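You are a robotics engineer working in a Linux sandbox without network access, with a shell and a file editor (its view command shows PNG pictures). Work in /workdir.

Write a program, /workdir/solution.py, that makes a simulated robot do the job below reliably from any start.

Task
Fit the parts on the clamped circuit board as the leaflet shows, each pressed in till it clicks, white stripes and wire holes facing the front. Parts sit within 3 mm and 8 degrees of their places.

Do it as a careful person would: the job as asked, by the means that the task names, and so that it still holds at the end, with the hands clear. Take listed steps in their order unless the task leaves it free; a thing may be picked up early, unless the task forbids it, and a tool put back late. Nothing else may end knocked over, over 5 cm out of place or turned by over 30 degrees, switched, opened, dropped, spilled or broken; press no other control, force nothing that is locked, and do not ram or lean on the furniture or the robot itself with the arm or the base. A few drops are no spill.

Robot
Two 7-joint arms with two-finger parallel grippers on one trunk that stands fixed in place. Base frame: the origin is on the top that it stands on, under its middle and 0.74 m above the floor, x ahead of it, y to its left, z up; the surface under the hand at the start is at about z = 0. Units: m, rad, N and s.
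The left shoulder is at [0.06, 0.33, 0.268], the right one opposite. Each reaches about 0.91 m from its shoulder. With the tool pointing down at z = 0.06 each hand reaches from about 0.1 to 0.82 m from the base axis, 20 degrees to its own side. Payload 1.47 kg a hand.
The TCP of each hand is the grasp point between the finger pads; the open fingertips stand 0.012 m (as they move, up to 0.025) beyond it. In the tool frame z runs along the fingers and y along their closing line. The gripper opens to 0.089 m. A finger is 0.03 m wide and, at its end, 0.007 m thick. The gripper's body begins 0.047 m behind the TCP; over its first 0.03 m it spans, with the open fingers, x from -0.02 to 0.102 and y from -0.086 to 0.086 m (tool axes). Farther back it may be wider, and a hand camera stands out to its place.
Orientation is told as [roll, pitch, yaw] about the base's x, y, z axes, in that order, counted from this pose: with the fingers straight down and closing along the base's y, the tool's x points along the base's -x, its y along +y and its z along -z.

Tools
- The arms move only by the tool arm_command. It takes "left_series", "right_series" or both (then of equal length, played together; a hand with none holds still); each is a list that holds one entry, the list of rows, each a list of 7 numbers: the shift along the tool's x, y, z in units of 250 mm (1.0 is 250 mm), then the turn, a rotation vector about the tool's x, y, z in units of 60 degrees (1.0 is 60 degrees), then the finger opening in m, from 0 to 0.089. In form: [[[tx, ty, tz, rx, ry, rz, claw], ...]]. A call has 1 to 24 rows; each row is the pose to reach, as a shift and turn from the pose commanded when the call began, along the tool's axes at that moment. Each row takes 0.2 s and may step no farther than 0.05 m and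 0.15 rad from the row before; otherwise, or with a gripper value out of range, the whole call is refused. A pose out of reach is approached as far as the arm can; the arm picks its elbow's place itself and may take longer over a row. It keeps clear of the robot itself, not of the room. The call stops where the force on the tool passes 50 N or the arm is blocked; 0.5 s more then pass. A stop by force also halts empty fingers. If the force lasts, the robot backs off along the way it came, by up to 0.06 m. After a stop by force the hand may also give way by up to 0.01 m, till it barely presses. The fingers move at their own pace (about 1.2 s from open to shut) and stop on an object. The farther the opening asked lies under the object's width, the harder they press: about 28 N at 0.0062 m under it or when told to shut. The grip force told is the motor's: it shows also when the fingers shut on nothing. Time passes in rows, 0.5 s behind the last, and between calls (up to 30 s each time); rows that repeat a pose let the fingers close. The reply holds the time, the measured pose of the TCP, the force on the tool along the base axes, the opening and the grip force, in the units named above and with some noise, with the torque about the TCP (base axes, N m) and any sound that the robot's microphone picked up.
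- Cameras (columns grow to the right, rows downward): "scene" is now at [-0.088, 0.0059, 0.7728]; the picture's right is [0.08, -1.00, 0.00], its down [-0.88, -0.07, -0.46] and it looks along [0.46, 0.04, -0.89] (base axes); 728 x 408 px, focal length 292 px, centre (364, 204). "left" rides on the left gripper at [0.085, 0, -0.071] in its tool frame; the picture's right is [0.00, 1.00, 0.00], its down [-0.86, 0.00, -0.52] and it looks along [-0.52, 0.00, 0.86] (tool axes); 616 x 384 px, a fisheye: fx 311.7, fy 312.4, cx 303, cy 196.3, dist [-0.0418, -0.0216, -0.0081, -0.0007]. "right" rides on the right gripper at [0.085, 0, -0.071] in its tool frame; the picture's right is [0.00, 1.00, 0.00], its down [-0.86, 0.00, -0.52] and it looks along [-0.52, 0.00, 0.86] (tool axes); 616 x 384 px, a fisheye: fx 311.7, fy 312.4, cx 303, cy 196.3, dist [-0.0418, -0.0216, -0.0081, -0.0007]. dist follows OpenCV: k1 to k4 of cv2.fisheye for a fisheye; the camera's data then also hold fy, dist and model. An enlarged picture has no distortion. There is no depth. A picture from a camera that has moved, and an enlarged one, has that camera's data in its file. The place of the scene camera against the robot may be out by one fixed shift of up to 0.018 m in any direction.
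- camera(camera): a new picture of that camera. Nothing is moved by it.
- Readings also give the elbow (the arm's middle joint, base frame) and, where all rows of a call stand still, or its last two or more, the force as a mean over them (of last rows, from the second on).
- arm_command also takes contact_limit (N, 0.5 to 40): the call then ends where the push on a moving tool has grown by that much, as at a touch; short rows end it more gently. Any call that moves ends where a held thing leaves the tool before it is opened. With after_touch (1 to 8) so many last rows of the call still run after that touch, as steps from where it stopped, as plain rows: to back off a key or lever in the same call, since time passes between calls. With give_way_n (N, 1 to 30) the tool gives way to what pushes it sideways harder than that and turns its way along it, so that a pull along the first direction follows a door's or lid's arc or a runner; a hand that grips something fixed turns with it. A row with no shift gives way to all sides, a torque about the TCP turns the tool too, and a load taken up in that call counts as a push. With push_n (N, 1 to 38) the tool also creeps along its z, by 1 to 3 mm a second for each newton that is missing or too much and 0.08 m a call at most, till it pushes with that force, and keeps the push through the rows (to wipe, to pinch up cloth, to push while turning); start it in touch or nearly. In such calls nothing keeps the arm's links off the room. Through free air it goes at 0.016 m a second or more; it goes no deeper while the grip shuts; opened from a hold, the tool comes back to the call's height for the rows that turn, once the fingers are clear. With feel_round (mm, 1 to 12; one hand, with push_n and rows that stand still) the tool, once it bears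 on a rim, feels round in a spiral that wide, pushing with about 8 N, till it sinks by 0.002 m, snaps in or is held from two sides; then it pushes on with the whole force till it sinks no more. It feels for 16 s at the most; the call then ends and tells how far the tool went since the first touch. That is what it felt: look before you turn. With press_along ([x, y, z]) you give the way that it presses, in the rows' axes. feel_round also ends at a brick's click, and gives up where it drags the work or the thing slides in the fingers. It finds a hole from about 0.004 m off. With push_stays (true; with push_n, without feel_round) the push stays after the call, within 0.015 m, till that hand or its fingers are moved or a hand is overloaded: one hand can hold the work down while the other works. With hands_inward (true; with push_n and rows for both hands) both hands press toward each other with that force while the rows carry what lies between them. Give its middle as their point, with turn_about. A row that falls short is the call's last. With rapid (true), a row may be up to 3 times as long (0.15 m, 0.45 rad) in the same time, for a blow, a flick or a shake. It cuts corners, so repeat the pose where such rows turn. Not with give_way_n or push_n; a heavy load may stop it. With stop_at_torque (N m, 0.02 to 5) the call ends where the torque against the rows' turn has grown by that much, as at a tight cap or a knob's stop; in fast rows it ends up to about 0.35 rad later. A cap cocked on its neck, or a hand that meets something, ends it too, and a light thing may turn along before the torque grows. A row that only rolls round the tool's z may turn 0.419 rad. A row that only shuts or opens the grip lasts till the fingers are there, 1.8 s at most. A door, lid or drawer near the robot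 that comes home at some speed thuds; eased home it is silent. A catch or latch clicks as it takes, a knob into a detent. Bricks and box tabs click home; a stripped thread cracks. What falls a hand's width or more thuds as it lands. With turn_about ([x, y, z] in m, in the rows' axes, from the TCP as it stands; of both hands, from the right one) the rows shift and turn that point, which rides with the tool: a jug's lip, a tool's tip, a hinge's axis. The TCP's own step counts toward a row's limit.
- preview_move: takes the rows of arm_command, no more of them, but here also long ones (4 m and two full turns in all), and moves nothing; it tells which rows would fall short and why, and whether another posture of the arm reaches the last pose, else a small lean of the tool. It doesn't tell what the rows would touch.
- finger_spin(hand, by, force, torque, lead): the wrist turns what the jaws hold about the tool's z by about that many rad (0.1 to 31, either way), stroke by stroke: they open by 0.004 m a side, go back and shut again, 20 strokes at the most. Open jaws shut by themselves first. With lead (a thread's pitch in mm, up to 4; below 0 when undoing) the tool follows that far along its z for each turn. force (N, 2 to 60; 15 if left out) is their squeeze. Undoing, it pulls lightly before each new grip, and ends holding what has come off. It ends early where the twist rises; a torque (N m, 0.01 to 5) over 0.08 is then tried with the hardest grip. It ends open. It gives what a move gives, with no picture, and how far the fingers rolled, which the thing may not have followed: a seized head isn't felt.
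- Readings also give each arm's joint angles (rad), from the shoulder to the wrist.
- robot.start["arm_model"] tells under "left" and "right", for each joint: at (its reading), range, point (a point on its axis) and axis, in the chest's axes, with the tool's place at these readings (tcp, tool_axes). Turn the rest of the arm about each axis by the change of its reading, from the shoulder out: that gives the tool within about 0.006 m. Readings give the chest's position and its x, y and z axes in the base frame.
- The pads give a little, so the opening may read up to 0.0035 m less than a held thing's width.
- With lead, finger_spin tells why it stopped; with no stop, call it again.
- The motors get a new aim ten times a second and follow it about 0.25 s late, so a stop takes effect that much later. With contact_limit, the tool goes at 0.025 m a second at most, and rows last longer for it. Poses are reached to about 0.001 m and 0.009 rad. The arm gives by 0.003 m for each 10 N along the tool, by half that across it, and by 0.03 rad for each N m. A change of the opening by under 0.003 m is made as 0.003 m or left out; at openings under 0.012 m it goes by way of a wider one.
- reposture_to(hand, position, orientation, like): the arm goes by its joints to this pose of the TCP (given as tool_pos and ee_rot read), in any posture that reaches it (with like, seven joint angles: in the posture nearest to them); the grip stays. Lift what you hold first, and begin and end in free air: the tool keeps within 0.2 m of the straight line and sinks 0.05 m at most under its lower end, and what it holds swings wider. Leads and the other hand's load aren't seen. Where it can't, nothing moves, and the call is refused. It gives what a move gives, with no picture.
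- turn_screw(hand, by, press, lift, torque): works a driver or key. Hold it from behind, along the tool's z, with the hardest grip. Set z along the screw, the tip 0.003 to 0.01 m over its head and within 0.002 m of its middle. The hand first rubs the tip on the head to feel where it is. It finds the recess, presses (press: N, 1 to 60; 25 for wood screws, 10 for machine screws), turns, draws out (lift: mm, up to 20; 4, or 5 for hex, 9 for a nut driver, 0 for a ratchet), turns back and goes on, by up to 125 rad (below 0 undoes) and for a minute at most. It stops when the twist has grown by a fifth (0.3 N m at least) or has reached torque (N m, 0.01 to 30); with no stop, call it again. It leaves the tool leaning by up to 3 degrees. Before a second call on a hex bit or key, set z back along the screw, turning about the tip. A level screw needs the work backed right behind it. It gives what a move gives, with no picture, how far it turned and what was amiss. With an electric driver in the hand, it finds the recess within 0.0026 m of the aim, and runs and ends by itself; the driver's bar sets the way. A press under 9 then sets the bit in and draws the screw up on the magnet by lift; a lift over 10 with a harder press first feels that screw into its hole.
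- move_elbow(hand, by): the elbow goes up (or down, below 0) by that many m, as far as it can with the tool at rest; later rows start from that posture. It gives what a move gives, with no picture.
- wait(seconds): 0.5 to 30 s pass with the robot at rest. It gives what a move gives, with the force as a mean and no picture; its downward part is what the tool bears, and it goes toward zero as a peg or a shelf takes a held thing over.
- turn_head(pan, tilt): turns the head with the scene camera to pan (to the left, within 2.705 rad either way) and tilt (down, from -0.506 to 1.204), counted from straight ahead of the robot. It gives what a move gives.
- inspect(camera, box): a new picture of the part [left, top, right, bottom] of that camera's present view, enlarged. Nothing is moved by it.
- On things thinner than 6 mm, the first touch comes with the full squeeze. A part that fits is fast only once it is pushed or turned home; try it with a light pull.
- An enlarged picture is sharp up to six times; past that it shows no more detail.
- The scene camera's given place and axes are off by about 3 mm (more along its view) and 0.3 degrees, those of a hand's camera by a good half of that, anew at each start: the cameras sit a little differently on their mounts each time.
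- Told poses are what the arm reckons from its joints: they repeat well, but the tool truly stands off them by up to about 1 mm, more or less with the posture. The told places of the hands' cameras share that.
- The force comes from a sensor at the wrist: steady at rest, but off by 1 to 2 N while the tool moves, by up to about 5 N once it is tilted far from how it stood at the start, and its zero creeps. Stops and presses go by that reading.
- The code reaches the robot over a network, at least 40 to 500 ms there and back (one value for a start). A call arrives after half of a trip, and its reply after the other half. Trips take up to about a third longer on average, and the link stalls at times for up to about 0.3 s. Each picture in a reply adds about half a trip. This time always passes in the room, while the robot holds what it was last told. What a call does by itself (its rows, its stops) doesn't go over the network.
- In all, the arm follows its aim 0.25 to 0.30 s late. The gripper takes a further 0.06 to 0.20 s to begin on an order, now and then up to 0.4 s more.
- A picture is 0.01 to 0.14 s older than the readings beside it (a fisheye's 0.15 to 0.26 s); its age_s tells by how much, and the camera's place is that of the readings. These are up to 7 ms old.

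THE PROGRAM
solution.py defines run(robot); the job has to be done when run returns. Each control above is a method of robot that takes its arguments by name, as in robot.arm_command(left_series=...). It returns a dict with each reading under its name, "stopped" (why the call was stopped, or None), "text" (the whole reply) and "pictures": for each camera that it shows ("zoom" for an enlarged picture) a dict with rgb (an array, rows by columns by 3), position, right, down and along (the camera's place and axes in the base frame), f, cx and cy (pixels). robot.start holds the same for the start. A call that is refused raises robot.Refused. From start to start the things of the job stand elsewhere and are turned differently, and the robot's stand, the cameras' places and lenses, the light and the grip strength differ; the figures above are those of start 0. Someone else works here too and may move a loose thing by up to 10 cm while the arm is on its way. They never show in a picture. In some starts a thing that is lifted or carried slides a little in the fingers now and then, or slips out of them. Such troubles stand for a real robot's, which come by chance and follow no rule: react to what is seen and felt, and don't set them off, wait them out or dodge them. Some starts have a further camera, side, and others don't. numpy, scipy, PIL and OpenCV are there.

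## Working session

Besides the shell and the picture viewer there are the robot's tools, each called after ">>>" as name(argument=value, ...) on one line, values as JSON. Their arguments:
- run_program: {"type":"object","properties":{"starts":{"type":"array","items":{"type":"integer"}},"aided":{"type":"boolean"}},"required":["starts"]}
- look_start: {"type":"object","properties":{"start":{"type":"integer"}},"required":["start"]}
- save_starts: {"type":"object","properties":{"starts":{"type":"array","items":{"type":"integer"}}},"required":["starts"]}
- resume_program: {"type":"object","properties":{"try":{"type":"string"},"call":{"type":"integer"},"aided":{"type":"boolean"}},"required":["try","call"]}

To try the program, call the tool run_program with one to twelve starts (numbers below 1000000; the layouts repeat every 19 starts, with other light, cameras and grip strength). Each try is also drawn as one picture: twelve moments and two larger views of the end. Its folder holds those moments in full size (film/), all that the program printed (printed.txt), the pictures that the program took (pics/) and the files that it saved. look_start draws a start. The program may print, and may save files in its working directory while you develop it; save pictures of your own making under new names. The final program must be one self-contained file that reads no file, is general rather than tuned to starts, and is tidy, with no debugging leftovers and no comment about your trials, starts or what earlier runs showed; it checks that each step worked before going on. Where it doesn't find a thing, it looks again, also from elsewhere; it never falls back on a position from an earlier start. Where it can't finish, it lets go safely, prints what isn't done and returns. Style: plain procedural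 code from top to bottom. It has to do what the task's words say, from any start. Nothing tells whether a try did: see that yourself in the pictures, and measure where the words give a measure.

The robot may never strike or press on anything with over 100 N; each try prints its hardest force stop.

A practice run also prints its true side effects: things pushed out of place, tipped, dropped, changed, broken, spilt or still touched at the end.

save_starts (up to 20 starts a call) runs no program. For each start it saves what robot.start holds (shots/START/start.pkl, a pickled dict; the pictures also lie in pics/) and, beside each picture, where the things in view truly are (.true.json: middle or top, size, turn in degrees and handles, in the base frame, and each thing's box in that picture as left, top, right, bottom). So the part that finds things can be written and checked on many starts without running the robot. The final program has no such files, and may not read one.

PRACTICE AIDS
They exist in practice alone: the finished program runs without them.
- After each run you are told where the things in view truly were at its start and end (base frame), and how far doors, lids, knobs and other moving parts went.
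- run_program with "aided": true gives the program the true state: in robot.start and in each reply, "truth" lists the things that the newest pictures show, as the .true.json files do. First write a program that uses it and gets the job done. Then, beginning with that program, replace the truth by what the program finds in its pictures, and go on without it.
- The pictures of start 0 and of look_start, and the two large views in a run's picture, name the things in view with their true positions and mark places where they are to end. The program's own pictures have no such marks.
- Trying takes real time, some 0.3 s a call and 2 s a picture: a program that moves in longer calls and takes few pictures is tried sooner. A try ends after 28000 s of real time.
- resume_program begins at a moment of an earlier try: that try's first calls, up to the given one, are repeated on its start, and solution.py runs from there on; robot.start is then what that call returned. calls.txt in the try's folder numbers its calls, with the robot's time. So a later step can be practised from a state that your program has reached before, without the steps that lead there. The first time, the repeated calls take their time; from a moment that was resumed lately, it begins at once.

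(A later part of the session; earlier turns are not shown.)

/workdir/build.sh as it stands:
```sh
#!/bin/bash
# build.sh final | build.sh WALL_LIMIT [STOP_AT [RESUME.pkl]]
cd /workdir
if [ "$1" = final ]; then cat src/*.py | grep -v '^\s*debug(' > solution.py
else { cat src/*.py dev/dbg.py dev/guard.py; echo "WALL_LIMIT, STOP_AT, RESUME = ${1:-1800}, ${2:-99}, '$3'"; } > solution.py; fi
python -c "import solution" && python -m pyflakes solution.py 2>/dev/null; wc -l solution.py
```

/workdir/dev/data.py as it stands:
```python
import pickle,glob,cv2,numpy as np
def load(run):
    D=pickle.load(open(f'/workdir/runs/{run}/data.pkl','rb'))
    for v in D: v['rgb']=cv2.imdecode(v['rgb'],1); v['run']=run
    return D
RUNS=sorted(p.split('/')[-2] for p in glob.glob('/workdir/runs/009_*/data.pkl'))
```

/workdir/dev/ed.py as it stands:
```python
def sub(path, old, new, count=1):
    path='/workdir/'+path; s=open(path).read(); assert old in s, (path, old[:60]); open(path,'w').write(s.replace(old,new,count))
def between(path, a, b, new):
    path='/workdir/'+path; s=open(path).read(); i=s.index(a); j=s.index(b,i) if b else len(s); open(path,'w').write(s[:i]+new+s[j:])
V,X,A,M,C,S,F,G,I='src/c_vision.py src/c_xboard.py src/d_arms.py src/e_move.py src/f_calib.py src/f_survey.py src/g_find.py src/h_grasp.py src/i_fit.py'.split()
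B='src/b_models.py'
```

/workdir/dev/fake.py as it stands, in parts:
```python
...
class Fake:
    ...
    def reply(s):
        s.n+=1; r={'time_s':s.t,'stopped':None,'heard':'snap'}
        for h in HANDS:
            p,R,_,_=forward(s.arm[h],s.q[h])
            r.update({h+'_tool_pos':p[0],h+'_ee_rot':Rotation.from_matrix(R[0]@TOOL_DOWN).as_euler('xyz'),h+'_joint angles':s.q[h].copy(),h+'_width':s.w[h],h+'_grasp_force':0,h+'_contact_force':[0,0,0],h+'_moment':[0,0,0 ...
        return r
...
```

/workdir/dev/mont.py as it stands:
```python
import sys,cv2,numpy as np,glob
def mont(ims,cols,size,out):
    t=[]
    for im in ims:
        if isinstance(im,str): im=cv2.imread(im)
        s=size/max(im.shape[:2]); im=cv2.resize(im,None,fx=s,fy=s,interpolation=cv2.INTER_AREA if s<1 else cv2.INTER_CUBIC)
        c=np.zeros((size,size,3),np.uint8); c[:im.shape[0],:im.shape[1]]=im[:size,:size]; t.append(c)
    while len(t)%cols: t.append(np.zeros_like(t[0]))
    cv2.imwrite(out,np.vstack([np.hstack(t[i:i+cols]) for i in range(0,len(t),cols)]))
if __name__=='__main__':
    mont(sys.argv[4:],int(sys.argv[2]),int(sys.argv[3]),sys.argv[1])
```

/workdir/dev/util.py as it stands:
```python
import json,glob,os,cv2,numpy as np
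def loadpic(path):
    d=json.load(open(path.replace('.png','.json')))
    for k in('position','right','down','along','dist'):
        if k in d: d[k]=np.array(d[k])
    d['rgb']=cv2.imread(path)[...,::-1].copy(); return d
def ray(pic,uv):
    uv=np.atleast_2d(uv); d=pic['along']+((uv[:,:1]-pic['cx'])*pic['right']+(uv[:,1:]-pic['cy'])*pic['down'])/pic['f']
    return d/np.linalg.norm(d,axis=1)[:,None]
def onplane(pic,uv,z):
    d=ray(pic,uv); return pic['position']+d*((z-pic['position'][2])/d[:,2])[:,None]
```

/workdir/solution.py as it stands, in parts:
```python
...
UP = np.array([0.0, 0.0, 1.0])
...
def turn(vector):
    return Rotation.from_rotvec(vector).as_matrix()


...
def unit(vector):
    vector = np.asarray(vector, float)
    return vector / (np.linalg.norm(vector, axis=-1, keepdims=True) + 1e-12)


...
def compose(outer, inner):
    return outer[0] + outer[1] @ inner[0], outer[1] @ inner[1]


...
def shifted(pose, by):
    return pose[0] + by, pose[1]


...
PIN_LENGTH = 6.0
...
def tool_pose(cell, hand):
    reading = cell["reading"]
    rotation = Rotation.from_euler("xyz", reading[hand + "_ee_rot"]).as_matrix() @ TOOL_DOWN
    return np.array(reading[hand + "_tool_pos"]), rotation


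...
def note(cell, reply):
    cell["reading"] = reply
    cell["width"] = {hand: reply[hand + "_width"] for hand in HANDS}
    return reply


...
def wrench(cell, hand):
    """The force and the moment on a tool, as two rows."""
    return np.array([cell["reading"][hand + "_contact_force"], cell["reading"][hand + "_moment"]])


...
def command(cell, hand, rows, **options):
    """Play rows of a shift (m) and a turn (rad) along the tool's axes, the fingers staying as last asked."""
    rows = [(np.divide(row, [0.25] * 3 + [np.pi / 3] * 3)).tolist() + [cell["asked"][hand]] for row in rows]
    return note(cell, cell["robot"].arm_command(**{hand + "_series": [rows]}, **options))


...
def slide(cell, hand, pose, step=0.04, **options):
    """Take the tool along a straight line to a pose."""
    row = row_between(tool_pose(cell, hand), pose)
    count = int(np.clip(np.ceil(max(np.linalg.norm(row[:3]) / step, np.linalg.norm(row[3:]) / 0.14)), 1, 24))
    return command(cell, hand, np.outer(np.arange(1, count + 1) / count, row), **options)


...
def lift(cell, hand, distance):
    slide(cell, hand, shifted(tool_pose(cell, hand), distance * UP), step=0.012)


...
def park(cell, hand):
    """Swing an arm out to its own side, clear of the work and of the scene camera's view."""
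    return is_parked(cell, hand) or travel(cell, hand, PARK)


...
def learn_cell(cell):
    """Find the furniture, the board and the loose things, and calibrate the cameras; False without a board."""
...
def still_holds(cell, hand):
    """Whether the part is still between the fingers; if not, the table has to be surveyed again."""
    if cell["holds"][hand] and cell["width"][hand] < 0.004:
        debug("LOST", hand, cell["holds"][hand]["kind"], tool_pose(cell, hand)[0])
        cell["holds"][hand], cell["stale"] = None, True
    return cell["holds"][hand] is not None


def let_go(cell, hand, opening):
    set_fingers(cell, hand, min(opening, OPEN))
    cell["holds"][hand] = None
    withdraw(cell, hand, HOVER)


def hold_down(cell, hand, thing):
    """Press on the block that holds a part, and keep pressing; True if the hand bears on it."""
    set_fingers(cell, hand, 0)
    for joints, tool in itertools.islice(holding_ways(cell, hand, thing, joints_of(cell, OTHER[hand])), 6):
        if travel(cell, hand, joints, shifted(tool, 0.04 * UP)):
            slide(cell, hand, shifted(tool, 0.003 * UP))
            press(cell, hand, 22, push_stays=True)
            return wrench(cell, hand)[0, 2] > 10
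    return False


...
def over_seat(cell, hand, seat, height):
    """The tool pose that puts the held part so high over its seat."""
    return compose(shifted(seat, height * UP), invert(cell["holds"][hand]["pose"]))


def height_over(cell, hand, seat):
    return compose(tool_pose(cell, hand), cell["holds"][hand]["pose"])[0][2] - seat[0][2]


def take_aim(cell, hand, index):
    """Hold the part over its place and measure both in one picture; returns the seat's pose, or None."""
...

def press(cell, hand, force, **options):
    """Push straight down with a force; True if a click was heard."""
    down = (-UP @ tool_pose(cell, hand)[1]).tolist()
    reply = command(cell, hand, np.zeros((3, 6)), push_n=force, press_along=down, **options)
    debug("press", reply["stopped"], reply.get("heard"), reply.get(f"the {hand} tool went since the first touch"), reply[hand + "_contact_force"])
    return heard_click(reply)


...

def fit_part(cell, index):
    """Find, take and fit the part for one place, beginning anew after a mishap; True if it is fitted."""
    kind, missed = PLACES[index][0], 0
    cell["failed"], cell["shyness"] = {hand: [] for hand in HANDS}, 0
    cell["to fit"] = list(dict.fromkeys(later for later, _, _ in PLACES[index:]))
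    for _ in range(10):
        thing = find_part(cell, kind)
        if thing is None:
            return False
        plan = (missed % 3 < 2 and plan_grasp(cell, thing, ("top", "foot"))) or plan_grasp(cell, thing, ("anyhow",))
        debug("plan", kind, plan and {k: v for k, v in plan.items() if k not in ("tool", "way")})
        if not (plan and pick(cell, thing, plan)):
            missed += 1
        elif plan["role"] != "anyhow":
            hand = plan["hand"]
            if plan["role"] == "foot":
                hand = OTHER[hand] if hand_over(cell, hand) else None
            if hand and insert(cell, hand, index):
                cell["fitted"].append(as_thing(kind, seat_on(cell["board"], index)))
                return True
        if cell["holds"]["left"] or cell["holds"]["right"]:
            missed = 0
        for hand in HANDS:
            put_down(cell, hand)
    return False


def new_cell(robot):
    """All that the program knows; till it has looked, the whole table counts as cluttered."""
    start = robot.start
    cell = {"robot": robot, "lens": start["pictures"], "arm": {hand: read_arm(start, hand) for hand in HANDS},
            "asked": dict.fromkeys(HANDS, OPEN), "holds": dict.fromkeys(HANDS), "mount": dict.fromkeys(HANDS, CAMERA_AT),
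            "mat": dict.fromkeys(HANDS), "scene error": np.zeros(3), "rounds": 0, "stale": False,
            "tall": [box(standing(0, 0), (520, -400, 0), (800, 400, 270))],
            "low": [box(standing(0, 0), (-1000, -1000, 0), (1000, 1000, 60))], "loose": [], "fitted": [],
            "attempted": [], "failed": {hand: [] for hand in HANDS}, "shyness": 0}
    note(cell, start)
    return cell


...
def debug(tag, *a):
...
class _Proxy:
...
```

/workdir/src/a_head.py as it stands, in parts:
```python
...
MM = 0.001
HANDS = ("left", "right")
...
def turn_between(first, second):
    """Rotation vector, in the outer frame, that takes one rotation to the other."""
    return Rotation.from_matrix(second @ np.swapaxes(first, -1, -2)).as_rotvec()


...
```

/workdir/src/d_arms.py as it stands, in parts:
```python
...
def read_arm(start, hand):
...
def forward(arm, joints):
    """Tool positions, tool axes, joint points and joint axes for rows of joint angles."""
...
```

>>> run_program(starts=[50,53], aided=true)

```text
start 50: the program ran to its end; ended at 1077 s after 610 calls; force stops 0; side effects: none; picture: runs/034_start50/film.png
truly, at the start (base frame, m): mains terminal middle [0.169, 0.231, 0.007], turned 119.0 degrees; film capacitor middle [0.279, 0.095, 0.006], turned -147.0 degrees; ring choke middle [0.191, 0.371, 0.009], turned -152.0 degrees; dimming module middle [0.331, 0.006, 0.016], turned -109.0 degrees; bulk capacitor middle [0.509, 0.157, 0.011], turned 48.0 degrees; bulk capacitor middle [0.516, 0.291, 0.011], turned 50.0 degrees; power transformer middle [0.457, -0.285, 0.017], turned -64.0 degrees; transistor cooler middle [0.218, 0.17, 0.008], turned 30.0 degrees; output capacitor middle [0.527, -0.083, 0.008],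 turned 43.0 degrees; output capacitor middle [0.486, -0.229, 0.008], turned 36.0 degrees; output terminal middle [0.192, 0.031, 0.007], turned -127.0 degrees; right kitting block middle [0.37, -0.13, 0.006], turned -90.0 degrees; leaflet middle [0.665, 0.154, 0.133], turned -89.0 degrees; left kitting block middle [0.37, 0.43, 0.006], turned -90.0 degrees
truly, at the end (base frame, m): mains terminal middle [0.169, 0.231, 0.007], turned 119.0 degrees; film capacitor middle [0.421, 0.243, 0.03], turned -90.0 degrees; ring choke middle [0.191, 0.371, 0.009], turned -152.0 degrees; dimming module middle [0.35, 0.196, 0.03], turned -90.0 degrees; bulk capacitor middle [0.39, 0.154, 0.035], turned -91.0 degrees; bulk capacitor middle [0.516, 0.291, 0.011], turned 50.0 degrees; power transformer middle [0.406, 0.103, 0.036], turned -90.0 degrees; transistor cooler middle [0.218, 0.17, 0.008], turned 30.0 degrees; output capacitor middle [0.527, -0.083, 0.008], turned 43.0 degrees; output capacitor middle [0.42, 0.054, 0.034], turned -90.0 degrees; output terminal middle [0.192, 0.031, 0.007], turned -127.0 degrees; left kitting block middle [0.37, 0.43, 0.006], turned -90.0 degrees
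0.1 -0.4  2.2)
  push [-0.8  0.  -5.2] [-0.8  0.6  4.7] [-0.5 -1.   3.5] None
  push [-0.8 -0.1 -6.2] [-0.8  0.6  4.7] [-0.5  0.   3.9] None
  push [-0.9 -0.1 -7.2] [-0.8  0.6  4.7] [-1.  -0.5  5.4] None
  push [-1.1 -0.2 -8.2] [-0.9  0.6  4.7] [-0.2 -0.9  6.5] None
  push [-1.1 -0.3 -9.2] [-0.9  0.7  4.7] [-0.5 -1.4  8. ] None
  push [ -1.2  -0.6 -10.2] [-0.9  0.7  4.7] [-1.2 -2.3  9.5] None
  push [ -1.4  -0.9 -11.2] [-0.8  0.7  4.7] [-1.8 -3.2 11.1] None
  push [ -1.6  -1.4 -12.2] [-0.8  0.7  4.7] [-1.8 -2.  11.7] None
  push [ -1.9  -1.7 -13.2] [-0.8  0.7  4.7] [-1.9 -2.5 13. ] None
  push [ -2.2  -2.1 -14.2] [-1.   0.6  4.7] [-0.8 -0.9 13.6] None
  push [ -2.3  -2.2 -15.2] [-1.   0.7  4.6] [-0.9 -1.5 14.8] None
  push [ -2.4  -2.4 -16.2] [-0.9  0.7  4.6] [-1.6 -2.6 16.6] None
  push [ -2.7  -2.8 -17.2] [-0.9  0.7  4.6] [-1.9 -3.4 18.1] None
  push [ -3.   -3.3 -18.2] [-1.   0.6  4.6] [-0.7 -1.3 18.1] None
  push [ -3.1  -3.5 -19.2] [-1.   0.7  4.6] [-1.  -2.2 19.6] None
  push [ -3.2  -3.8 -20.2] [-1.   0.7  4.5] [-1.5 -3.3 21.2] None
transformer right x axis [-0.006  1.    -0.002] off [ 0.355  0.07  -0.203]
-1.6   (-1.3 -0.3  4.8)  ( 2.4  0.8  1.9)  ( 2.7  0.2  0.6)  ( 2.4 -0.4  1.1)  (-1.3 -0.7  5.7)
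-0.8   ( 0.3  2.6  1.2)  ( 0.5  0.9 -0.4)  (-0.1  0.4  0.0)  ( 0.3 -0.8 -0.1)  (-1.2 -1.3  5.4)
0   (-0.1  2.6  1.7)  (-0.5  2.4 -0.2)  (-0.2  0.1 -0.1)  (-0.2 -1.9 -0.7)  (-1.4 -1.2  5.7)
0.8   (-1.3  0.5  3.2)  (-1.3  2.2 -0.3)  (-2.8 -1.5  3.5)  (-1.8 -1.7  4.4)  (-1.2 -0.2  5.4)
1.6   (-0.1 -1.1  5.3)  (-1.1 -0.8  5.0)  (-0.7 -0.7  4.5)  (-1.0 -1.1  5.7)  (-0.3  0.1  4.7)
  push [-0.1  0.  -5.2] [ 0.3 -0.4  3.1] [-0.3  0.3 -0.1] None
  push [-0.1  0.1 -6.2] [ 0.4 -0.3  2.3] [-0.2  0.5  0.8] None
  push [-0.1  0.1 -7.2] [ 0.4 -0.2  2.3] [-0.7 -0.3  3. ] None
  push [-0.2  0.1 -8.2] [ 0.4 -0.1  2.2] [-1.2 -0.9  5. ] None
  push [-0.4 -0.  -9.2] [0.4 0.1 2.2] [-1.9 -1.6  6.9] None
  push [ -0.7  -0.3 -10.2] [0.4 0.2 2.2] [-1.2 -2.2  8.3] None
  push [ -0.9  -0.6 -11.2] [0.3 0.1 2.2] [-1.6 -1.7  9.2] None
  push [ -1.1  -0.9 -12.2] [0.3 0.1 2.1] [-2.2 -2.3 11.1] None
  push [ -1.5  -1.2 -13.2] [0.4 0.1 2.1] [-2.9 -3.1 12.9] None
  push [ -1.9  -1.7 -14.2] [ 0.3 -0.   2.1] [-1.8 -2.  13.2] None
  push [ -2.2  -2.  -15.2] [ 0.3 -0.   2. ] [-2.3 -2.8 15.1] None
  push [ -2.5  -2.4 -16.2] [ 0.3 -0.   2. ] [-2.8 -3.5 17.1] None
  push [ -2.9  -2.9 -17.2] [ 0.1 -0.2  1.9] [-1.4 -2.  17.2] None
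  push [ -3.1  -3.2 -18.2] [-0.2 -0.3  0.9] [-1.5 -2.1 18. ] snap

start 53: the program ran to its end; ended at 1062 s after 572 calls; force stops 0; side effects: none; picture: runs/034_start53/film.png
truly, at the start (base frame, m): mains terminal middle [0.275, 0.149, 0.007], turned -38.0 degrees; film capacitor middle [0.499, 0.01, 0.006], turned -148.0 degrees; ring choke middle [0.488, 0.288, 0.009], turned -100.0 degrees; dimming module middle [0.209, 0.019, 0.008], turned -96.0 degrees; bulk capacitor middle [0.207, 0.101, 0.011], turned -23.0 degrees; bulk capacitor middle [0.187, 0.15, 0.011], turned 0.0 degrees; power transformer middle [0.497, -0.058, 0.017], turned -103.0 degrees; transistor cooler middle [0.424, 0.362, 0.011], turned 141.0 degrees; output capacitor middle [0.484, -0.174, 0.008], turned 91.0 degrees; output capacitor middle [0.343, -0.13, 0.008], turned 68.0 degrees; output terminal middle [0.545, -0.28, 0.007], turned -23.0 degrees; right kitting block middle [0.37, -0.23, 0.006], turned -90.0 degrees; leaflet middle [0.639, -0.014, 0.133], turned -89.0 degrees; left kitting block middle [0.309, 0.357, 0.006], turned -88.0 degrees; board carton middle [0.71, -0.45, 0.06], turned -86.0 degrees
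truly, at the end (base frame, m): mains terminal middle [0.275, 0.149, 0.007], turned -38.0 degrees; film capacitor middle [0.392, 0.142, 0.03], turned -90.0 degrees; ring choke middle [0.488, 0.288, 0.009], turned -100.0 degrees; dimming module middle [0.35, 0.096, 0.03], turned -90.0 degrees; bulk capacitor middle [0.41, 0.052, 0.039], turned -90.0 degrees; bulk capacitor middle [0.187, 0.15, 0.011], turned 0.0 degrees; power transformer middle [0.406, 0.003, 0.036], turned -90.0 degrees; transistor cooler middle [0.424, 0.362, 0.011], turned 141.0 degrees; output capacitor middle [0.42, -0.045, 0.034], turned -90.0 degrees; output capacitor middle [0.343, -0.13, 0.008], turned 68.0 degrees; output terminal middle [0.545, -0.28, 0.007], turned -23.0 degrees; left kitting block middle [0.309, 0.357, 0.006], turned -88.0 degrees
.4  1.5)  ( 0.5  0.0  2.5)  ( 0.2  0.6  2.0)
  push [-0.8  0.  -5.2] [-0.5 -0.3  3.9] [0.2 0.2 2.5] None
  push [-0.7  0.1 -6.2] [-0.4 -0.3  3.9] [-0.4 -0.8  4.9] None
  push [-0.8 -0.1 -7.2] [-0.4 -0.2  3.9] [-0.9 -1.7  6.7] None
  push [-0.9 -0.3 -8.2] [-0.4 -0.2  3.8] [-1.2 -0.8  7.7] None
  push [-1.1 -0.4 -9.2] [-0.3 -0.1  3.8] [-1.9 -1.6  9.5] None
  push [ -1.4  -0.7 -10.2] [-0.4 -0.1  3.8] [-1.4 -2.1 10.7] None
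  push [ -1.6  -1.  -11.2] [-0.4 -0.1  3.8] [-1.6 -2.7 12.4] None
  push [ -1.8  -1.4 -12.2] [-0.4 -0.1  3.8] [-1.6 -1.6 13.4] None
  push [ -2.1  -1.6 -13.2] [-0.6 -0.1  3.6] [-2.3 -2.7 15.2] None
  push [ -2.4  -2.  -14.2] [-0.6 -0.1  3.6] [-1.3 -3.1 16.3] None
  push [ -2.6  -2.5 -15.2] [-0.7 -0.1  3.6] [-1.6 -1.8 17.1] None
  push [ -2.9  -2.8 -16.2] [-0.7 -0.1  3.6] [-2.3 -2.9 19. ] None
  push [ -3.2  -3.2 -17.2] [-0.7 -0.1  3.5] [-2.  -1.3 19.9] None
  push [ -3.5  -3.4 -18.2] [-0.8 -0.1  3.5] [-1.1 -1.6 21.1] None
  push [ -3.7  -3.6 -19.2] [-0.8 -0.1  3.5] [-1.6 -2.7 22.7] None
  push [ -3.9  -4.  -20.2] [-0.7 -0.1  3.5] [-2.4 -3.5 24.4] None
transformer right x axis [-0.002 -1.     0.004] off [ 0.015  0.021 -0.484]
-1.6   ( 0.9  0.7  4.0)  ( 2.9  0.8  3.0)  (-0.8 -0.3  4.1)  ( 2.8  0.2  1.0)  ( 3.0 -0.7  2.3)
-0.8   (-0.9 -1.1  4.9)  ( 0.8  2.3  3.0)  ( 2.6  0.0  1.7)  ( 2.8 -0.2  0.3)  ( 1.4 -1.3  0.7)
0   (-0.8 -0.9  4.5)  ( 0.8  2.0  1.2)  ( 0.8  1.7  0.6)  ( 0.9 -0.1 -0.2)  ( 1.2 -2.0  0.9)
0.8   ( 0.3 -0.8  3.3)  ( 0.2  2.2  1.9)  ( 0.3  0.4 -0.1)  (-1.0 -1.0  1.5)  (-0.3 -2.6  2.9)
1.6   ( 0.1 -0.4  3.7)  ( 0.6 -1.4  4.1)  (-1.8  0.8  0.4)  (-2.1 -1.0  3.8)  (-1.1 -1.5  4.1)
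  push [ 0.7  0.1 -5.2] [0.4 0.4 3.3] [-0.3  0.5  0. ] None
  push [ 0.6  0.1 -6.2] [0.3 0.6 1.9] [ 0.5  0.1 -0.3] None
  push [ 0.7  0.1 -7.2] [0.3 0.7 1.7] [-0.2 -0.7  2.5] None
  push [ 0.7  0.  -8.2] [0.3 0.6 1.7] [-0.7  0.4  4.5] None
  push [ 0.6  0.1 -9.2] [0.3 0.7 1.7] [-1.7 -2.   7.3] None
  push [  0.3  -0.2 -10.2] [0.3 0.8 1.7] [-1.5 -0.3  6.7] None
  push [  0.1  -0.2 -11.2] [0.3 0.8 1.6] [-2.2 -1.   8.8] None
  push [ -0.2  -0.4 -12.2] [0.3 0.9 1.6] [-3.1 -1.9 10.7] None
  push [ -0.7  -0.7 -13.2] [0.3 1.  1.6] [-1.7 -2.1 12.1] None
  push [ -1.   -1.  -14.2] [0.3 1.  1.6] [-2.4 -1.3 13.4] None
  push [ -1.3  -1.2 -15.2] [0.2 1.  1.5] [-1.4 -1.7 14.4] None
  push [ -1.5  -1.4 -16.2] [0.2 1.  1.5] [-2.2 -2.4 16.8] None
  push [ -1.9  -1.8 -17.2] [0.1 0.9 1.4] [-2.8 -2.  18. ] None
  push [ -2.3  -2.1 -18.2] [0.1 0.8 0.6] [-2.8 -1.9 18.7] snap
```

```bash
cd /workdir; for r in 50 53; do python - <<E
L=open('runs/034_start$r/printed.txt').read().split('\n')
n=0
for i,l in enumerate(L):
    if 'push' in l:
        n+=1
        if n in (1,2,4,8) or i+1==len(L) or 'push' not in L[i+1] or 'snap' in l: print(l)
    else:
        n=0; print(l)
E
done | sed 's/  */ /g' | head -110
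```

```text
output capacitor left x axis [ 0.028 1. -0.005] off [ 0.15 -0.132 0.976]
-1.6 (-2.7 4.3 9.9) (-2.4 3.2 9.0) (-2.2 2.7 9.0) ( 0.0 1.4 5.4) (-0.7 1.9 7.6)
-0.8 (-1.9 5.0 8.7) (-2.0 3.6 7.8) (-1.5 3.5 7.9) (-1.6 2.1 7.1) (-1.6 1.6 6.8)
0 (-3.3 6.2 9.8) (-3.1 3.6 8.8) (-2.8 3.4 8.8) (-2.9 2.0 8.1) (-3.2 2.1 8.6)
0.8 (-3.1 4.8 9.5) (-3.2 3.5 9.1) (-3.3 3.5 9.2) (-3.3 2.2 8.4) (-3.0 2.0 7.9)
1.6 (-4.9 5.4 10.5) (-4.6 3.9 10.1) (-4.7 3.7 9.9) (-4.7 2.2 9.4) (-4.5 0.8 8.7)
 push [-1.6 1.2 -5.2] [-0.4 0.9 7.6] [-0.7 2.3 8.2] None
 push [-1.7 1.6 -6.2] [-0.4 0.9 7.6] [-1.7 2.9 10.6] None
 push [-2.2 2.3 -8.2] [-0.3 1. 7.5] [-3.3 2.5 14.3] None
 push [ -3.8 3.6 -12.2] [-0.5 1.1 6.8] [-1.5 2. 18.1] None
 push [ -4. 3.9 -13.2] [-0.7 1.9 1.9] [ 1.9 -0.5 10. ] snap
bulk capacitor right x axis [-0.17 0.985 -0.01 ] off [-0.812 -0.46 0.253]
-1.6 ( 1.2 0.3 3.0) ( 2.2 0.7 2.4) ( 1.5 -0.6 2.8) ( 0.0 -0.1 1.8) (-0.5 -0.8 3.0)
-0.8 ( 0.4 0.6 2.4) ( 0.7 0.4 2.9) ( 0.8 0.1 2.6) ( 1.0 0.1 2.9) (-1.0 1.0 3.0)
0 ( 0.2 0.6 2.5) ( 0.3 0.7 2.7) (-0.3 0.5 2.4) (-0.5 -0.1 2.8) ( 0.1 0.5 2.6)
0.8 (-0.5 -0.3 2.5) (-1.7 -0.1 2.9) (-1.0 0.0 2.8) (-0.4 0.8 2.5) (-0.1 1.0 2.6)
1.6 (-0.8 -0.3 2.9) (-2.3 0.5 2.7) (-2.1 0.4 2.9) (-1.7 0.8 2.5) (-1.7 -1.1 2.8)
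 push [-1.7 0.7 -5.2] [-2.7 1.2 4.9] [-0.6 -0.7 2.8] None
 push [-1.8 0.6 -6.2] [-2.4 1.9 5. ] [0.3 1. 4.1] None
 push [-1.9 0.6 -8.2] [-2.2 2. 5. ] [-1.5 -1.8 8.3] None
 push [ -2.8 -0.3 -12.2] [-2.3 1.9 5. ] [-1.7 -2.7 13.7] None
 push [ -5. -3.3 -20.2] [-2.6 1.5 4.9] [-1.9 -3.1 23.5] None
dimming module right x axis [-1. 0.003 -0.01 ] off [-0.658 0.07 0.895]
-1.6 ( 0.3 0.1 3.0) ( 0.4 0.8 3.6) ( 0.2 -0.9 4.8) (-0.1 -2.5 4.8) (-0.8 -5.3 5.9)
-0.8 (-0.9 -0.1 3.8) (-1.7 0.5 4.3) (-2.1 -0.5 4.3) (-2.8 -2.6 5.4) (-3.7 -5.0 6.5)
0 (-2.5 0.7 4.7) (-2.7 0.5 4.6) (-2.9 -0.9 5.8) (-3.1 -2.4 5.4) (-4.0 -4.9 6.3)
0.8 (-3.6 0.1 5.2) (-3.9 -0.1 5.2) (-3.8 -1.0 4.7) (-4.4 -3.3 5.8) (-4.6 -3.8 5.8)
1.6 (-4.5 0.3 4.2) (-4.4 0.4 4.1) (-4.9 -1.8 5.1) (-5.9 -4.3 6.0) (-6.1 -4.6 6.2)
 push [-1.8 -1.4 -5.2] [-0.7 -0.1 7.1] [-1.3 0.9 4. ] None
 push [-2. -1.2 -6.2] [-0.8 -0.1 6.4] [-0.6 0.7 4.4] None
 push [-2.1 -1. -8.2] [-0.7 -0.2 5.2] [-0.8 0. 6.4] None
 push [ -2.4 -1.1 -10.2] [-0.9 -0.1 2.3] [-0.6 0.7 4.9] snap
film capacitor right x axis [-1. -0.002 -0.011] off [-0.154 -0.161 0.406]
-1.6 (-0.1 -0.4 2.4) ( 0.4 0.1 1.9) (-0.3 -0.3 2.1) ( 0.1 0.3 2.4) (-0.2 0.0 2.5)
-0.8 ( 0.9 1.0 1.9) ( 1.0 0.4 2.0) (-0.1 0.0 1.9) (-0.2 0.5 2.0) (-0.3 -0.4 2.3)
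0 (-0.2 0.5 1.9) (-0.3 0.7 2.1) (-0.3 0.3 2.3) (-0.3 0.2 2.1) (-0.3 -0.1 1.9)
0.8 (-0.4 0.0 2.0) ( 0.0 0.8 2.0) (-0.3 0.0 2.3) ( 0.0 -0.4 2.4) (-0.1 -0.6 1.9)
1.6 (-0.3 0.1 1.8) (-0.2 -0.3 2.4) ( 0.0 -0.2 2.2) ( 0.1 0.1 1.8) (-0.1 -0.4 2.2)
 push [-0.8 0. -5.2] [-0.8 0.6 4.7] [-0.5 -1. 3.5] None
 push [-0.8 -0.1 -6.2] [-0.8 0.6 4.7] [-0.5 0. 3.9] None
 push [-1.1 -0.2 -8.2] [-0.9 0.6 4.7] [-0.2 -0.9 6.5] None
 push [ -1.6 -1.4 -12.2] [-0.8 0.7 4.7] [-1.8 -2. 11.7] None
 push [ -3.2 -3.8 -20.2] [-1. 0.7 4.5] [-1.5 -3.3 21.2] None
transformer right x axis [-0.006 1. -0.002] off [ 0.355 0.07 -0.203]
-1.6 (-1.3 -0.3 4.8) ( 2.4 0.8 1.9) ( 2.7 0.2 0.6) ( 2.4 -0.4 1.1) (-1.3 -0.7 5.7)
-0.8 ( 0.3 2.6 1.2) ( 0.5 0.9 -0.4) (-0.1 0.4 0.0) ( 0.3 -0.8 -0.1) (-1.2 -1.3 5.4)
0 (-0.1 2.6 1.7) (-0.5 2.4 -0.2) (-0.2 0.1 -0.1) (-0.2 -1.9 -0.7) (-1.4 -1.2 5.7)
0.8 (-1.3 0.5 3.2) (-1.3 2.2 -0.3) (-2.8 -1.5 3.5) (-1.8 -1.7 4.4) (-1.2 -0.2 5.4)
1.6 (-0.1 -1.1 5.3) (-1.1 -0.8 5.0) (-0.7 -0.7 4.5) (-1.0 -1.1 5.7) (-0.3 0.1 4.7)
 push [-0.1 0. -5.2] [ 0.3 -0.4 3.1] [-0.3 0.3 -0.1] None
 push [-0.1 0.1 -6.2] [ 0.4 -0.3 2.3] [-0.2 0.5 0.8] None
 push [-0.2 0.1 -8.2] [ 0.4 -0.1 2.2] [-1.2 -0.9 5. ] None
 push [ -1.1 -0.9 -12.2] [0.3 0.1 2.1] [-2.2 -2.3 11.1] None
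 push [ -3.1 -3.2 -18.2] [-0.2 -0.3 0.9] [-1.5 -2.1 18. ] snap

output capacitor left x axis [-0.197 0.98 -0.002] off [ 0.282 0.306 -0.111]
-1.6 ( 2.4 -0.4 1.6) ( 2.7 -0.5 2.0) (-0.1 -0.7 0.9) (-0.2 0.3 2.4) ( 0.0 0.0 1.7)
-0.8 ( 0.5 -0.4 1.4) ( 0.0 -0.4 1.9) (-0.2 -0.6 1.5) (-0.4 0.5 1.7) (-0.2 -0.3 1.0)
0 (-1.2 -0.7 1.8) (-1.3 -0.9 1.9) ( 0.0 -0.3 1.3) ( 0.0 0.5 1.6) ( 0.0 0.0 0.2)
0.8 (-2.6 -0.5 2.4) (-2.2 -0.8 2.3) (-0.2 -0.1 0.1) (-0.1 -0.1 0.2) (-0.2 0.1 0.4)
1.6 (-2.7 -0.5 2.2) (-0.2 0.1 0.7) (-0.3 0.1 0.1) (-0.2 0.0 0.0) (-0.1 -0.2 0.2)
 push [ 0.8 0. -5.2] [1.4 0.6 4. ] [-0.2 0.1 2.5] None
 push [ 0.7 0. -6.2] [1.4 0.6 4. ] [-1. 0.9 5.1] None
 push [ 0.4 0.2 -8.2] [1.5 0.6 4. ] [-2. 1. 8.4] None
 push [ -0.8 1.2 -12.2] [1.4 0.6 3.9] [-2.9 2.1 14.6] None
 push [ -3.5 3. -19.2] [-0.4 0.2 -2.7] [ 1.8 -2.8 11.2] snap
bulk capacitor left x axis [0.124 0.992 0.003] off [0.017 0.189 0.171]
-1.6 (-0.9 0.5 3.2) ( 1.1 0.5 2.6) ( 1.3 0.5 2.4) ( 1.2 0.2 2.4) (-0.4 0.5 2.6)
-0.8 (-0.6 0.4 3.0) (-0.5 0.5 2.4) (-0.9 0.4 2.5) (-0.3 0.5 2.4) (-0.8 0.7 2.6)
0 (-2.1 0.6 2.8) (-1.4 0.6 3.1) (-1.2 0.4 2.7) (-1.2 0.4 2.3) (-0.8 0.5 2.6)
0.8 (-2.0 0.0 3.0) (-2.6 0.5 3.3) (-1.7 -0.7 2.4) (-0.6 0.4 2.6) ( 0.4 0.0 1.4)
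1.6 (-2.4 -0.4 1.7) (-2.3 0.1 2.8) ( 0.4 -0.1 0.4) (-2.3 -0.7 2.4) ( 0.2 -0.1 0.4)
 push [ 1.3 -0. -5.2] [ 0.8 -0.6 4. ] [-1.5 -0.1 2.6] None
 push [ 1.1 -0. -6.2] [ 0.8 -0.8 3.2] [-1.7 0.1 3.6] None
 push [ 0.5 0.1 -8.2] [ 0.8 -0.9 2.9] [-3.1 1.5 7.4] None
 push [ -0.9 0.4 -12.2] [ 0.6 -0.6 0.8] [-1.9 0.3 9.5] None
 push [ -1.5 0.7 -15.2] [ 0.1 -1. -2.5] [-1.1 0.4 8.7] snap
dimming module left x axis [-1. -0.004 0.007] off [-0.05 0.051 0.127]
-1.6 ( 3.1 4.1 3.7) ( 4.0 1.7 1.8) ( 5.2 1.6 1.8) ( 3.1 -0.6 2.4) ( 2.7 -2.6 1.3)
-0.8 ( 2.1 3.6 4.2) ( 2.5 2.2 3.0) ( 2.0 2.1 3.4) ( 2.2 -1.9 1.7) ( 1.9 -2.0 2.3)
0 (-0.7 2.7 5.2) (-1.1 3.3 4.6) (-1.1 1.2 4.0) (-0.7 -0.8 3.0) (-0.7 -0.7 3.1)
0.8 (-3.2 3.5 7.0) (-1.3 3.3 5.2) (-1.7 1.8 5.2) (-1.2 -0.5 3.2) (-1.6 -2.0 3.7)
1.6 (-3.6 3.5 7.5) (-3.5 3.5 7.6) (-3.0 1.5 5.6) (-3.2 -0.1 5.4) (-3.5 -1.5 6.1)
 push [-0.1 0.7 -5.2] [-0.1 0.2 5.9] [-1.5 -0.3 4.4] None
 push [-0.3 0.6 -6.2] [-0.3 0.3 5.1] [0. 0.1 5.4] None
 push [-0.6 0.6 -8.2] [-0.1 0.3 3.7] [-0.2 0.1 6.1] None
 push [ -0.7 0.7 -10.2] [-0.4 0.2 0.6] [ 0. -0.2 4.4] snap
film capacitor right x axis [-0.997 0.007 -0.072] off [ 0.112 -0.691 -0.368]
-1.6 ( 0.1 0.1 0.1) ( 0.1 0.4 0.4) ( 0.2 -0.1 0.7) ( 0.0 0.3 0.0) (-0.3 0.0 0.5)
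-0.8 ( 0.1 0.2 0.0) ( 0.0 0.4 0.8) ( 0.1 0.2 0.0) ( 0.1 0.1 0.3) ( 0.2 0.2 0.8)
0 ( 0.1 0.0 0.3) ( 2.2 0.2 2.4) ( 0.9 0.7 2.2) ( 2.2 0.5 1.7) ( 2.0 0.6 2.2)
0.8 ( 0.3 0.2 0.2) (-0.3 0.0 1.8) (-0.1 0.1 2.0) (-0.2 0.7 1.6) (-0.2 0.0 1.6)
1.6 ( 0.1 0.1 0.1) (-0.1 0.9 1.6) ( 0.3 0.4 1.5) ( 0.5 0.0 2.5) ( 0.2 0.6 2.0)
 push [-0.8 0. -5.2] [-0.5 -0.3 3.9] [0.2 0.2 2.5] None
 push [-0.7 0.1 -6.2] [-0.4 -0.3 3.9] [-0.4 -0.8 4.9] None
 push [-0.9 -0.3 -8.2] [-0.4 -0.2 3.8] [-1.2 -0.8 7.7] None
 push [ -1.8 -1.4 -12.2] [-0.4 -0.1 3.8] [-1.6 -1.6 13.4] None
 push [ -3.9 -4. -20.2] [-0.7 -0.1 3.5] [-2.4 -3.5 24.4] None
transformer right x axis [-0.002 -1. 0.004] off [ 0.015 0.021 -0.484]
-1.6 ( 0.9 0.7 4.0) ( 2.9 0.8 3.0) (-0.8 -0.3 4.1) ( 2.8 0.2 1.0) ( 3.0 -0.7 2.3)
-0.8 (-0.9 -1.1 4.9) ( 0.8 2.3 3.0) ( 2.6 0.0 1.7) ( 2.8 -0.2 0.3) ( 1.4 -1.3 0.7)
0 (-0.8 -0.9 4.5) ( 0.8 2.0 1.2) ( 0.8 1.7 0.6) ( 0.9 -0.1 -0.2) ( 1.2 -2.0 0.9)
0.8 ( 0.3 -0.8 3.3) ( 0.2 2.2 1.9) ( 0.3 0.4 -0.1) (-1.0 -1.0 1.5) (-0.3 -2.6 2.9)
1.6 ( 0.1 -0.4 3.7) ( 0.6 -1.4 4.1) (-1.8 0.8 0.4) (-2.1 -1.0 3.8) (-1.1 -1.5 4.1)
 push [ 0.7 0.1 -5.2] [0.4 0.4 3.3] [-0.3 0.5 0. ] None
 push [ 0.6 0.1 -6.2] [0.3 0.6 1.9] [ 0.5 0.1 -0.3] None
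 push [ 0.7 0. -8.2] [0.3 0.6 1.7] [-0.7 0.4 4.5] None
 push [ -0.2 -0.4 -12.2] [0.3 0.9 1.6] [-3.1 -1.9 10.7] None
 push [ -2.3 -2.1 -18.2] [0.1 0.8 0.6] [-2.8 -1.9 18.7] snap
```

```bash
cd /workdir; export OMP_NUM_THREADS=1 OPENBLAS_NUM_THREADS=1; cat > dev/t1.py <<'E'
from lib import *
START=pickle.load(open('/workdir/shots/0/start.pkl','rb'))
arm={h:read_arm(START,h) for h in HANDS}
from scipy.optimize import nnls
A=[];b=[];rows=[]
for r in (50,53):
    D=pickle.load(open(f'/workdir/runs/034_start{r}/data.pkl','rb'))
    for tag,hand,cmd,tool,w,q,heard in D:
        if tag=='free': t0,w0,first=tool,w,None
        if tag=='press':
            p,R,pts,ax=forward(arm[hand],q)
            J=np.concatenate([np.cross(ax[0],p[0]-pts[0]),ax[0]],1)  # 7x6
            d=np.concatenate([tool[0]-t0[0]-cmd*MM,turn_between(t0[1],tool[1])]); W=(w-w0).ravel()
            if first is None: first=d,W; continue
            dd,dW=d-first[0],W-first[1]
            M=(J.T*(J@dW))*np.array([1,1,1,.1,.1,.1])[:,None]
            A.append(M); b.append(dd*[1,1,1,.1,.1,.1]); rows.append((r,hand,tool[0],cmd,dd,dW,J))
c,res=nnls(np.vstack(A),np.concatenate(b)); print('compliance rad/Nm*1000',c*1000,res)
for r,hand,p,cmd,dd,dW,J in rows[::4]:
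    Cm=J.T@(c[:,None]*J)
    print(r,hand,p[:2],cmd,'F',dW[:3].round(1),'d',(dd[:3]/MM).round(1),np.degrees(dd[3:]).round(1),'pred',((Cm@dW)[:3]/MM).round(1),np.degrees((Cm@dW)[3:]).round(1),'Cz',(Cm[:3,2]/MM).round(2))
E
python dev/t1.py
```

```text
compliance rad/Nm*1000 [ 0.442  2.584  2.341  0.     3.457  6.422 16.963] 0.01655960626135839
50 left [0.379 0.221] [ 0.  0. -6.] F [-4.7  0.8  6.6] d [0.1 0.  2. ] [0.1 0.1 0. ] pred [-0.4 -0.1  0.7] [0.  0.1 0. ] Cz [ 0.3  -0.1   0.33]
50 left [0.379 0.221] [ -1.5   1.5 -10. ] F [-5.2  0.4 14.8] d [ 1.5 -1.5  6. ] [-0.1 -0.1 -0. ] pred [ 1.6 -0.9  3.2] [-0.1 -0.5 -0. ] Cz [ 0.3  -0.1   0.33]
50 left [0.38  0.081] [ 0.  0. -6.] F [-2.2  1.2  4.7] d [0. 0. 2.] [0. 0. 0.] pred [ 0.1 -0.2  1.2] [-0.  -0.1 -0. ] Cz [ 0.29 -0.19  0.45]
50 left [0.38  0.081] [ -1.5   1.5 -10. ] F [-3.5  1.8 12.9] d [ 1.5 -1.5  6. ] [-0.  -0.2  0. ] pred [ 1.6 -1.3  4.2] [-0.3 -0.5 -0.1] Cz [ 0.29 -0.19  0.45]
50 right [0.381 0.222] [ 0.  0. -6.] F [-0.9 -1.6  3.1] d [0.2 0.3 2. ] [ 0.  -0.  -0.1] pred [0.2 0.4 2.4] [ 0.1 -0.1 -0. ] Cz [0.22 0.43 1.09]
50 right [0.381 0.222] [ -1.5  -1.5 -10. ] F [ 0.8 -0.1  6.8] d [1.6 1.7 6. ] [ 0.2 -0.1 -0.1] pred [2.1 2.5 7.3] [ 0.7 -0.5 -0. ] Cz [0.22 0.43 1.09]
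50 right [0.381 0.081] [ 0.  0. -6.] F [-2.9 -2.3  4.9] d [0.  0.  1.9] [-0.1  0.1  0. ] pred [-0.6  0.4  1.9] [0. 0. 0.] Cz [0.26 0.33 0.74]
50 right [0.381 0.081] [ -1.5  -1.5 -10. ] F [-1.8 -1.7  9.7] d [1.4 1.4 5.9] [ 0.2 -0.2 -0. ] pred [1.4 2.2 6. ] [ 0.5 -0.4 -0. ] Cz [0.26 0.33 0.74]
53 left [0.38  0.121] [ 0.  0. -6.] F [-2.  -0.6  4.4] d [0.1 0.  1.9] [-0.1  0.1 -0.1] pred [ 0.1 -0.9  1.2] [-0.1 -0.1 -0.1] Cz [ 0.28 -0.18  0.41]
53 left [0.38  0.121] [ -1.5   1.5 -10. ] F [-2.1  0.  11.8] d [ 1.5 -1.5  5.9] [-0.2 -0.1 -0.1] pred [ 2.1 -2.   4.1] [-0.4 -0.6 -0. ] Cz [ 0.29 -0.18  0.41]
53 left [ 0.379 -0.019] [ 0.  0. -6.] F [-1.9  2.1  4.7] d [0. 0. 2.] [0. 0. 0.] pred [ 0.2 -0.2  1.7] [-0.1 -0.1  0. ] Cz [ 0.26 -0.29  0.61]
53 left [ 0.379 -0.019] [ -1.5   1.5 -10. ] F [-0.6  0.9 10.3] d [ 1.5 -1.5  6. ] [-0.1 -0.1 -0. ] pred [ 2.2 -2.2  5.6] [-0.6 -0.5  0. ] Cz [ 0.26 -0.29  0.61]
53 right [0.379 0.122] [ 0.  0. -6.] F [-1.4 -2.1  4. ] d [0.  0.1 2. ] [-0.1  0.2  0.1] pred [0.2 0.2 2. ] [ 0.  -0.1  0. ] Cz [0.23 0.36 0.82]
53 right [0.379 0.122] [ -1.5  -1.5 -10. ] F [ 0.1 -1.1  9. ] d [1.4 1.5 6.1] [ 0.1 -0.1  0. ] pred [2.3 2.3 6.8] [ 0.6 -0.6 -0. ] Cz [0.23 0.36 0.82]
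53 right [ 0.378 -0.018] [ 0.  0. -6.] F [-1.7 -1.6  4.4] d [0. 0. 2.] [-0.1  0.1 -0. ] pred [0.2 0.3 1.5] [ 0.1 -0.1  0. ] Cz [0.26 0.26 0.55]
53 right [ 0.378 -0.018] [ -1.5  -1.5 -10. ] F [-0.9 -0.8 10.6] d [1.4 1.4 6. ] [ 0.2 -0.2 -0.1] pred [2.2 2.3 5.2] [ 0.6 -0.6 -0. ] Cz [0.26 0.27 0.55]
```

```bash
cd /workdir; mkdir -p keep/v033 && cp src/*.py keep/v033/ && python - <<'E'
import sys; sys.path.insert(0,'dev')
from ed import *
between(I,'def press(cell','def fit_part(','''def nudge(cell, hand, shift):
    """Shift the tool's aim along the base axes."""
    return command(cell, hand, [[*shift @ tool_pose(cell, hand)[1], 0, 0, 0]] * 2)


def bear_down(cell, hand, force):
    """Press straight down, step by step, till a click is heard or a force is reached; returns the way that the aim went.

    Under a load the arm gives outward, so each step is steered inward and away from any sideways force.
    """
    unloaded, load, gone = wrench(cell, hand)[0], np.zeros(3), np.zeros(3)
    inward = unit((cell["arm"][hand]["points"][0] - tool_pose(cell, hand)[0]) * (1, 1, 0))
    while load[2] < force and gone[2] > -0.035 and not cell["clicked"] and still_holds_or_is_empty(cell, hand):
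        shift = (-2 * UP + 0.6 * inward * (load[2] > 1.5) + np.clip(0.2 * load, -1, 1) * (1, 1, 0)) * MM
        nudge(cell, hand, shift)
        load, gone = wrench(cell, hand)[0] - unloaded, gone + shift
        debug("step", (gone / MM).round(1), ((tool_pose(cell, hand)[0] - cell["goal"]) / MM).round(1), load.round(1), cell["clicked"])
    return gone


def still_holds_or_is_empty(cell, hand):
    return cell["holds"][hand] is None or still_holds(cell, hand)


def ease_off(cell, hand, aimed):
    """Take the load off a pressing tool by putting its aim where it stands."""
    nudge(cell, hand, tool_pose(cell, hand)[0] - aimed)


def feel_depth(cell, hand, seat):
    """Set the pins down beside their holes, to learn how far from the camera the part is; pictures show that poorly."""
    held, beside = cell["holds"][hand], compose(seat, (np.array([0, -0.004, 0]), np.eye(3)))
    slide(cell, hand, over_seat(cell, hand, beside, 0.01), step=0.006, contact_limit=5)
    aimed = tool_pose(cell, hand)[0]
    cell["goal"] = over_seat(cell, hand, beside, 0)[0]
    gone = bear_down(cell, hand, 3)
    if not still_holds(cell, hand):
        return False
    excess, ray = height_over(cell, hand, seat) - PIN_LENGTH * MM, held["pose"][0] - cell["mount"][hand]
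    debug("depth", held["kind"], excess / MM)
    nudge(cell, hand, 0.006 * UP - gone)
    if abs(excess) > 0.005:
        return False
    held["pose"] = shifted(held["pose"], -ray * excess / (tool_pose(cell, hand)[1] @ ray)[2])
    return True


def heard_click(reply):
    return any(word in str(reply.get("heard")) for word in ("snap", "click"))


def insert(cell, hand, index):
    """Fit the held part at its place; True once it has clicked home."""
    hops = [(0, 0, 0)] + [turn(UP * k * np.pi / 3) @ (0.001, 0, 0) for k in range(6)] + [turn(UP * k * np.pi / 5) @ (0.002, 0, 0) for k in range(10)]
    for _ in range(3):
        seat = take_aim(cell, hand, index)
        cell["clicked"] = False
        if seat is None:
            return False
        if feel_depth(cell, hand, seat):
            for k, hop in enumerate(hops):
                for height in (0.011, 0.0075):
                    slide(cell, hand, over_seat(cell, hand, shifted(seat, hop), height))
                aimed, cell["goal"] = tool_pose(cell, hand)[0], over_seat(cell, hand, seat, 0)[0]
                debug("hop", k, ((aimed - cell["goal"]) / MM).round(1))
                gone = bear_down(cell, hand, 12)
                if still_holds(cell, hand) and not cell["clicked"] and (k == 0 or height_over(cell, hand, seat) < 0.005):
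                    gone += bear_down(cell, hand, 17)
                if not still_holds(cell, hand):
                    return False
                if cell["clicked"]:
                    ease_off(cell, hand, aimed + gone)
                    debug("eased", wrench(cell, hand)[0])
                    let_go(cell, hand, cell["width"][hand] + 0.008)
                    return True
                down = height_over(cell, hand, seat) < 0.004
                nudge(cell, hand, 0.004 * UP - gone)
                if down:
                    break
        if not still_holds(cell, hand):
            break
        lift(cell, hand, 0.012)
    lift(cell, hand, 0.04)
    return False


''')
sub(M,'''    cell["width"] = {hand: reply[hand + "_width"] for hand in HANDS}
''','''    cell["width"] = {hand: reply[hand + "_width"] for hand in HANDS}
    cell["clicked"] |= heard_click(reply)
''')
sub(I,'"rounds": 0, "stale": False,','"rounds": 0, "stale": False, "clicked": False,')
sub(G,'''            press(cell, hand, 22, push_stays=True)
''','''            command(cell, hand, np.zeros((3, 6)), push_n=22, press_along=(-UP @ tool[1]).tolist(), push_stays=True)
''')
E
cat > dev/exp2.py <<'E'

def run(robot):
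    robot = _Proxy(robot, 1500)
    cell = new_cell(robot); learn_cell(cell)
    for index in (4, 9, 2, 3, 5, 10, 7):
        debug("=====", index, cell)
        fit_part(cell, index)
    for hand in HANDS: park(cell, hand)
E
./build.sh 2400 && cat dev/exp2.py >> solution.py && python -c "import solution"
```

```text
2073 solution.py
```

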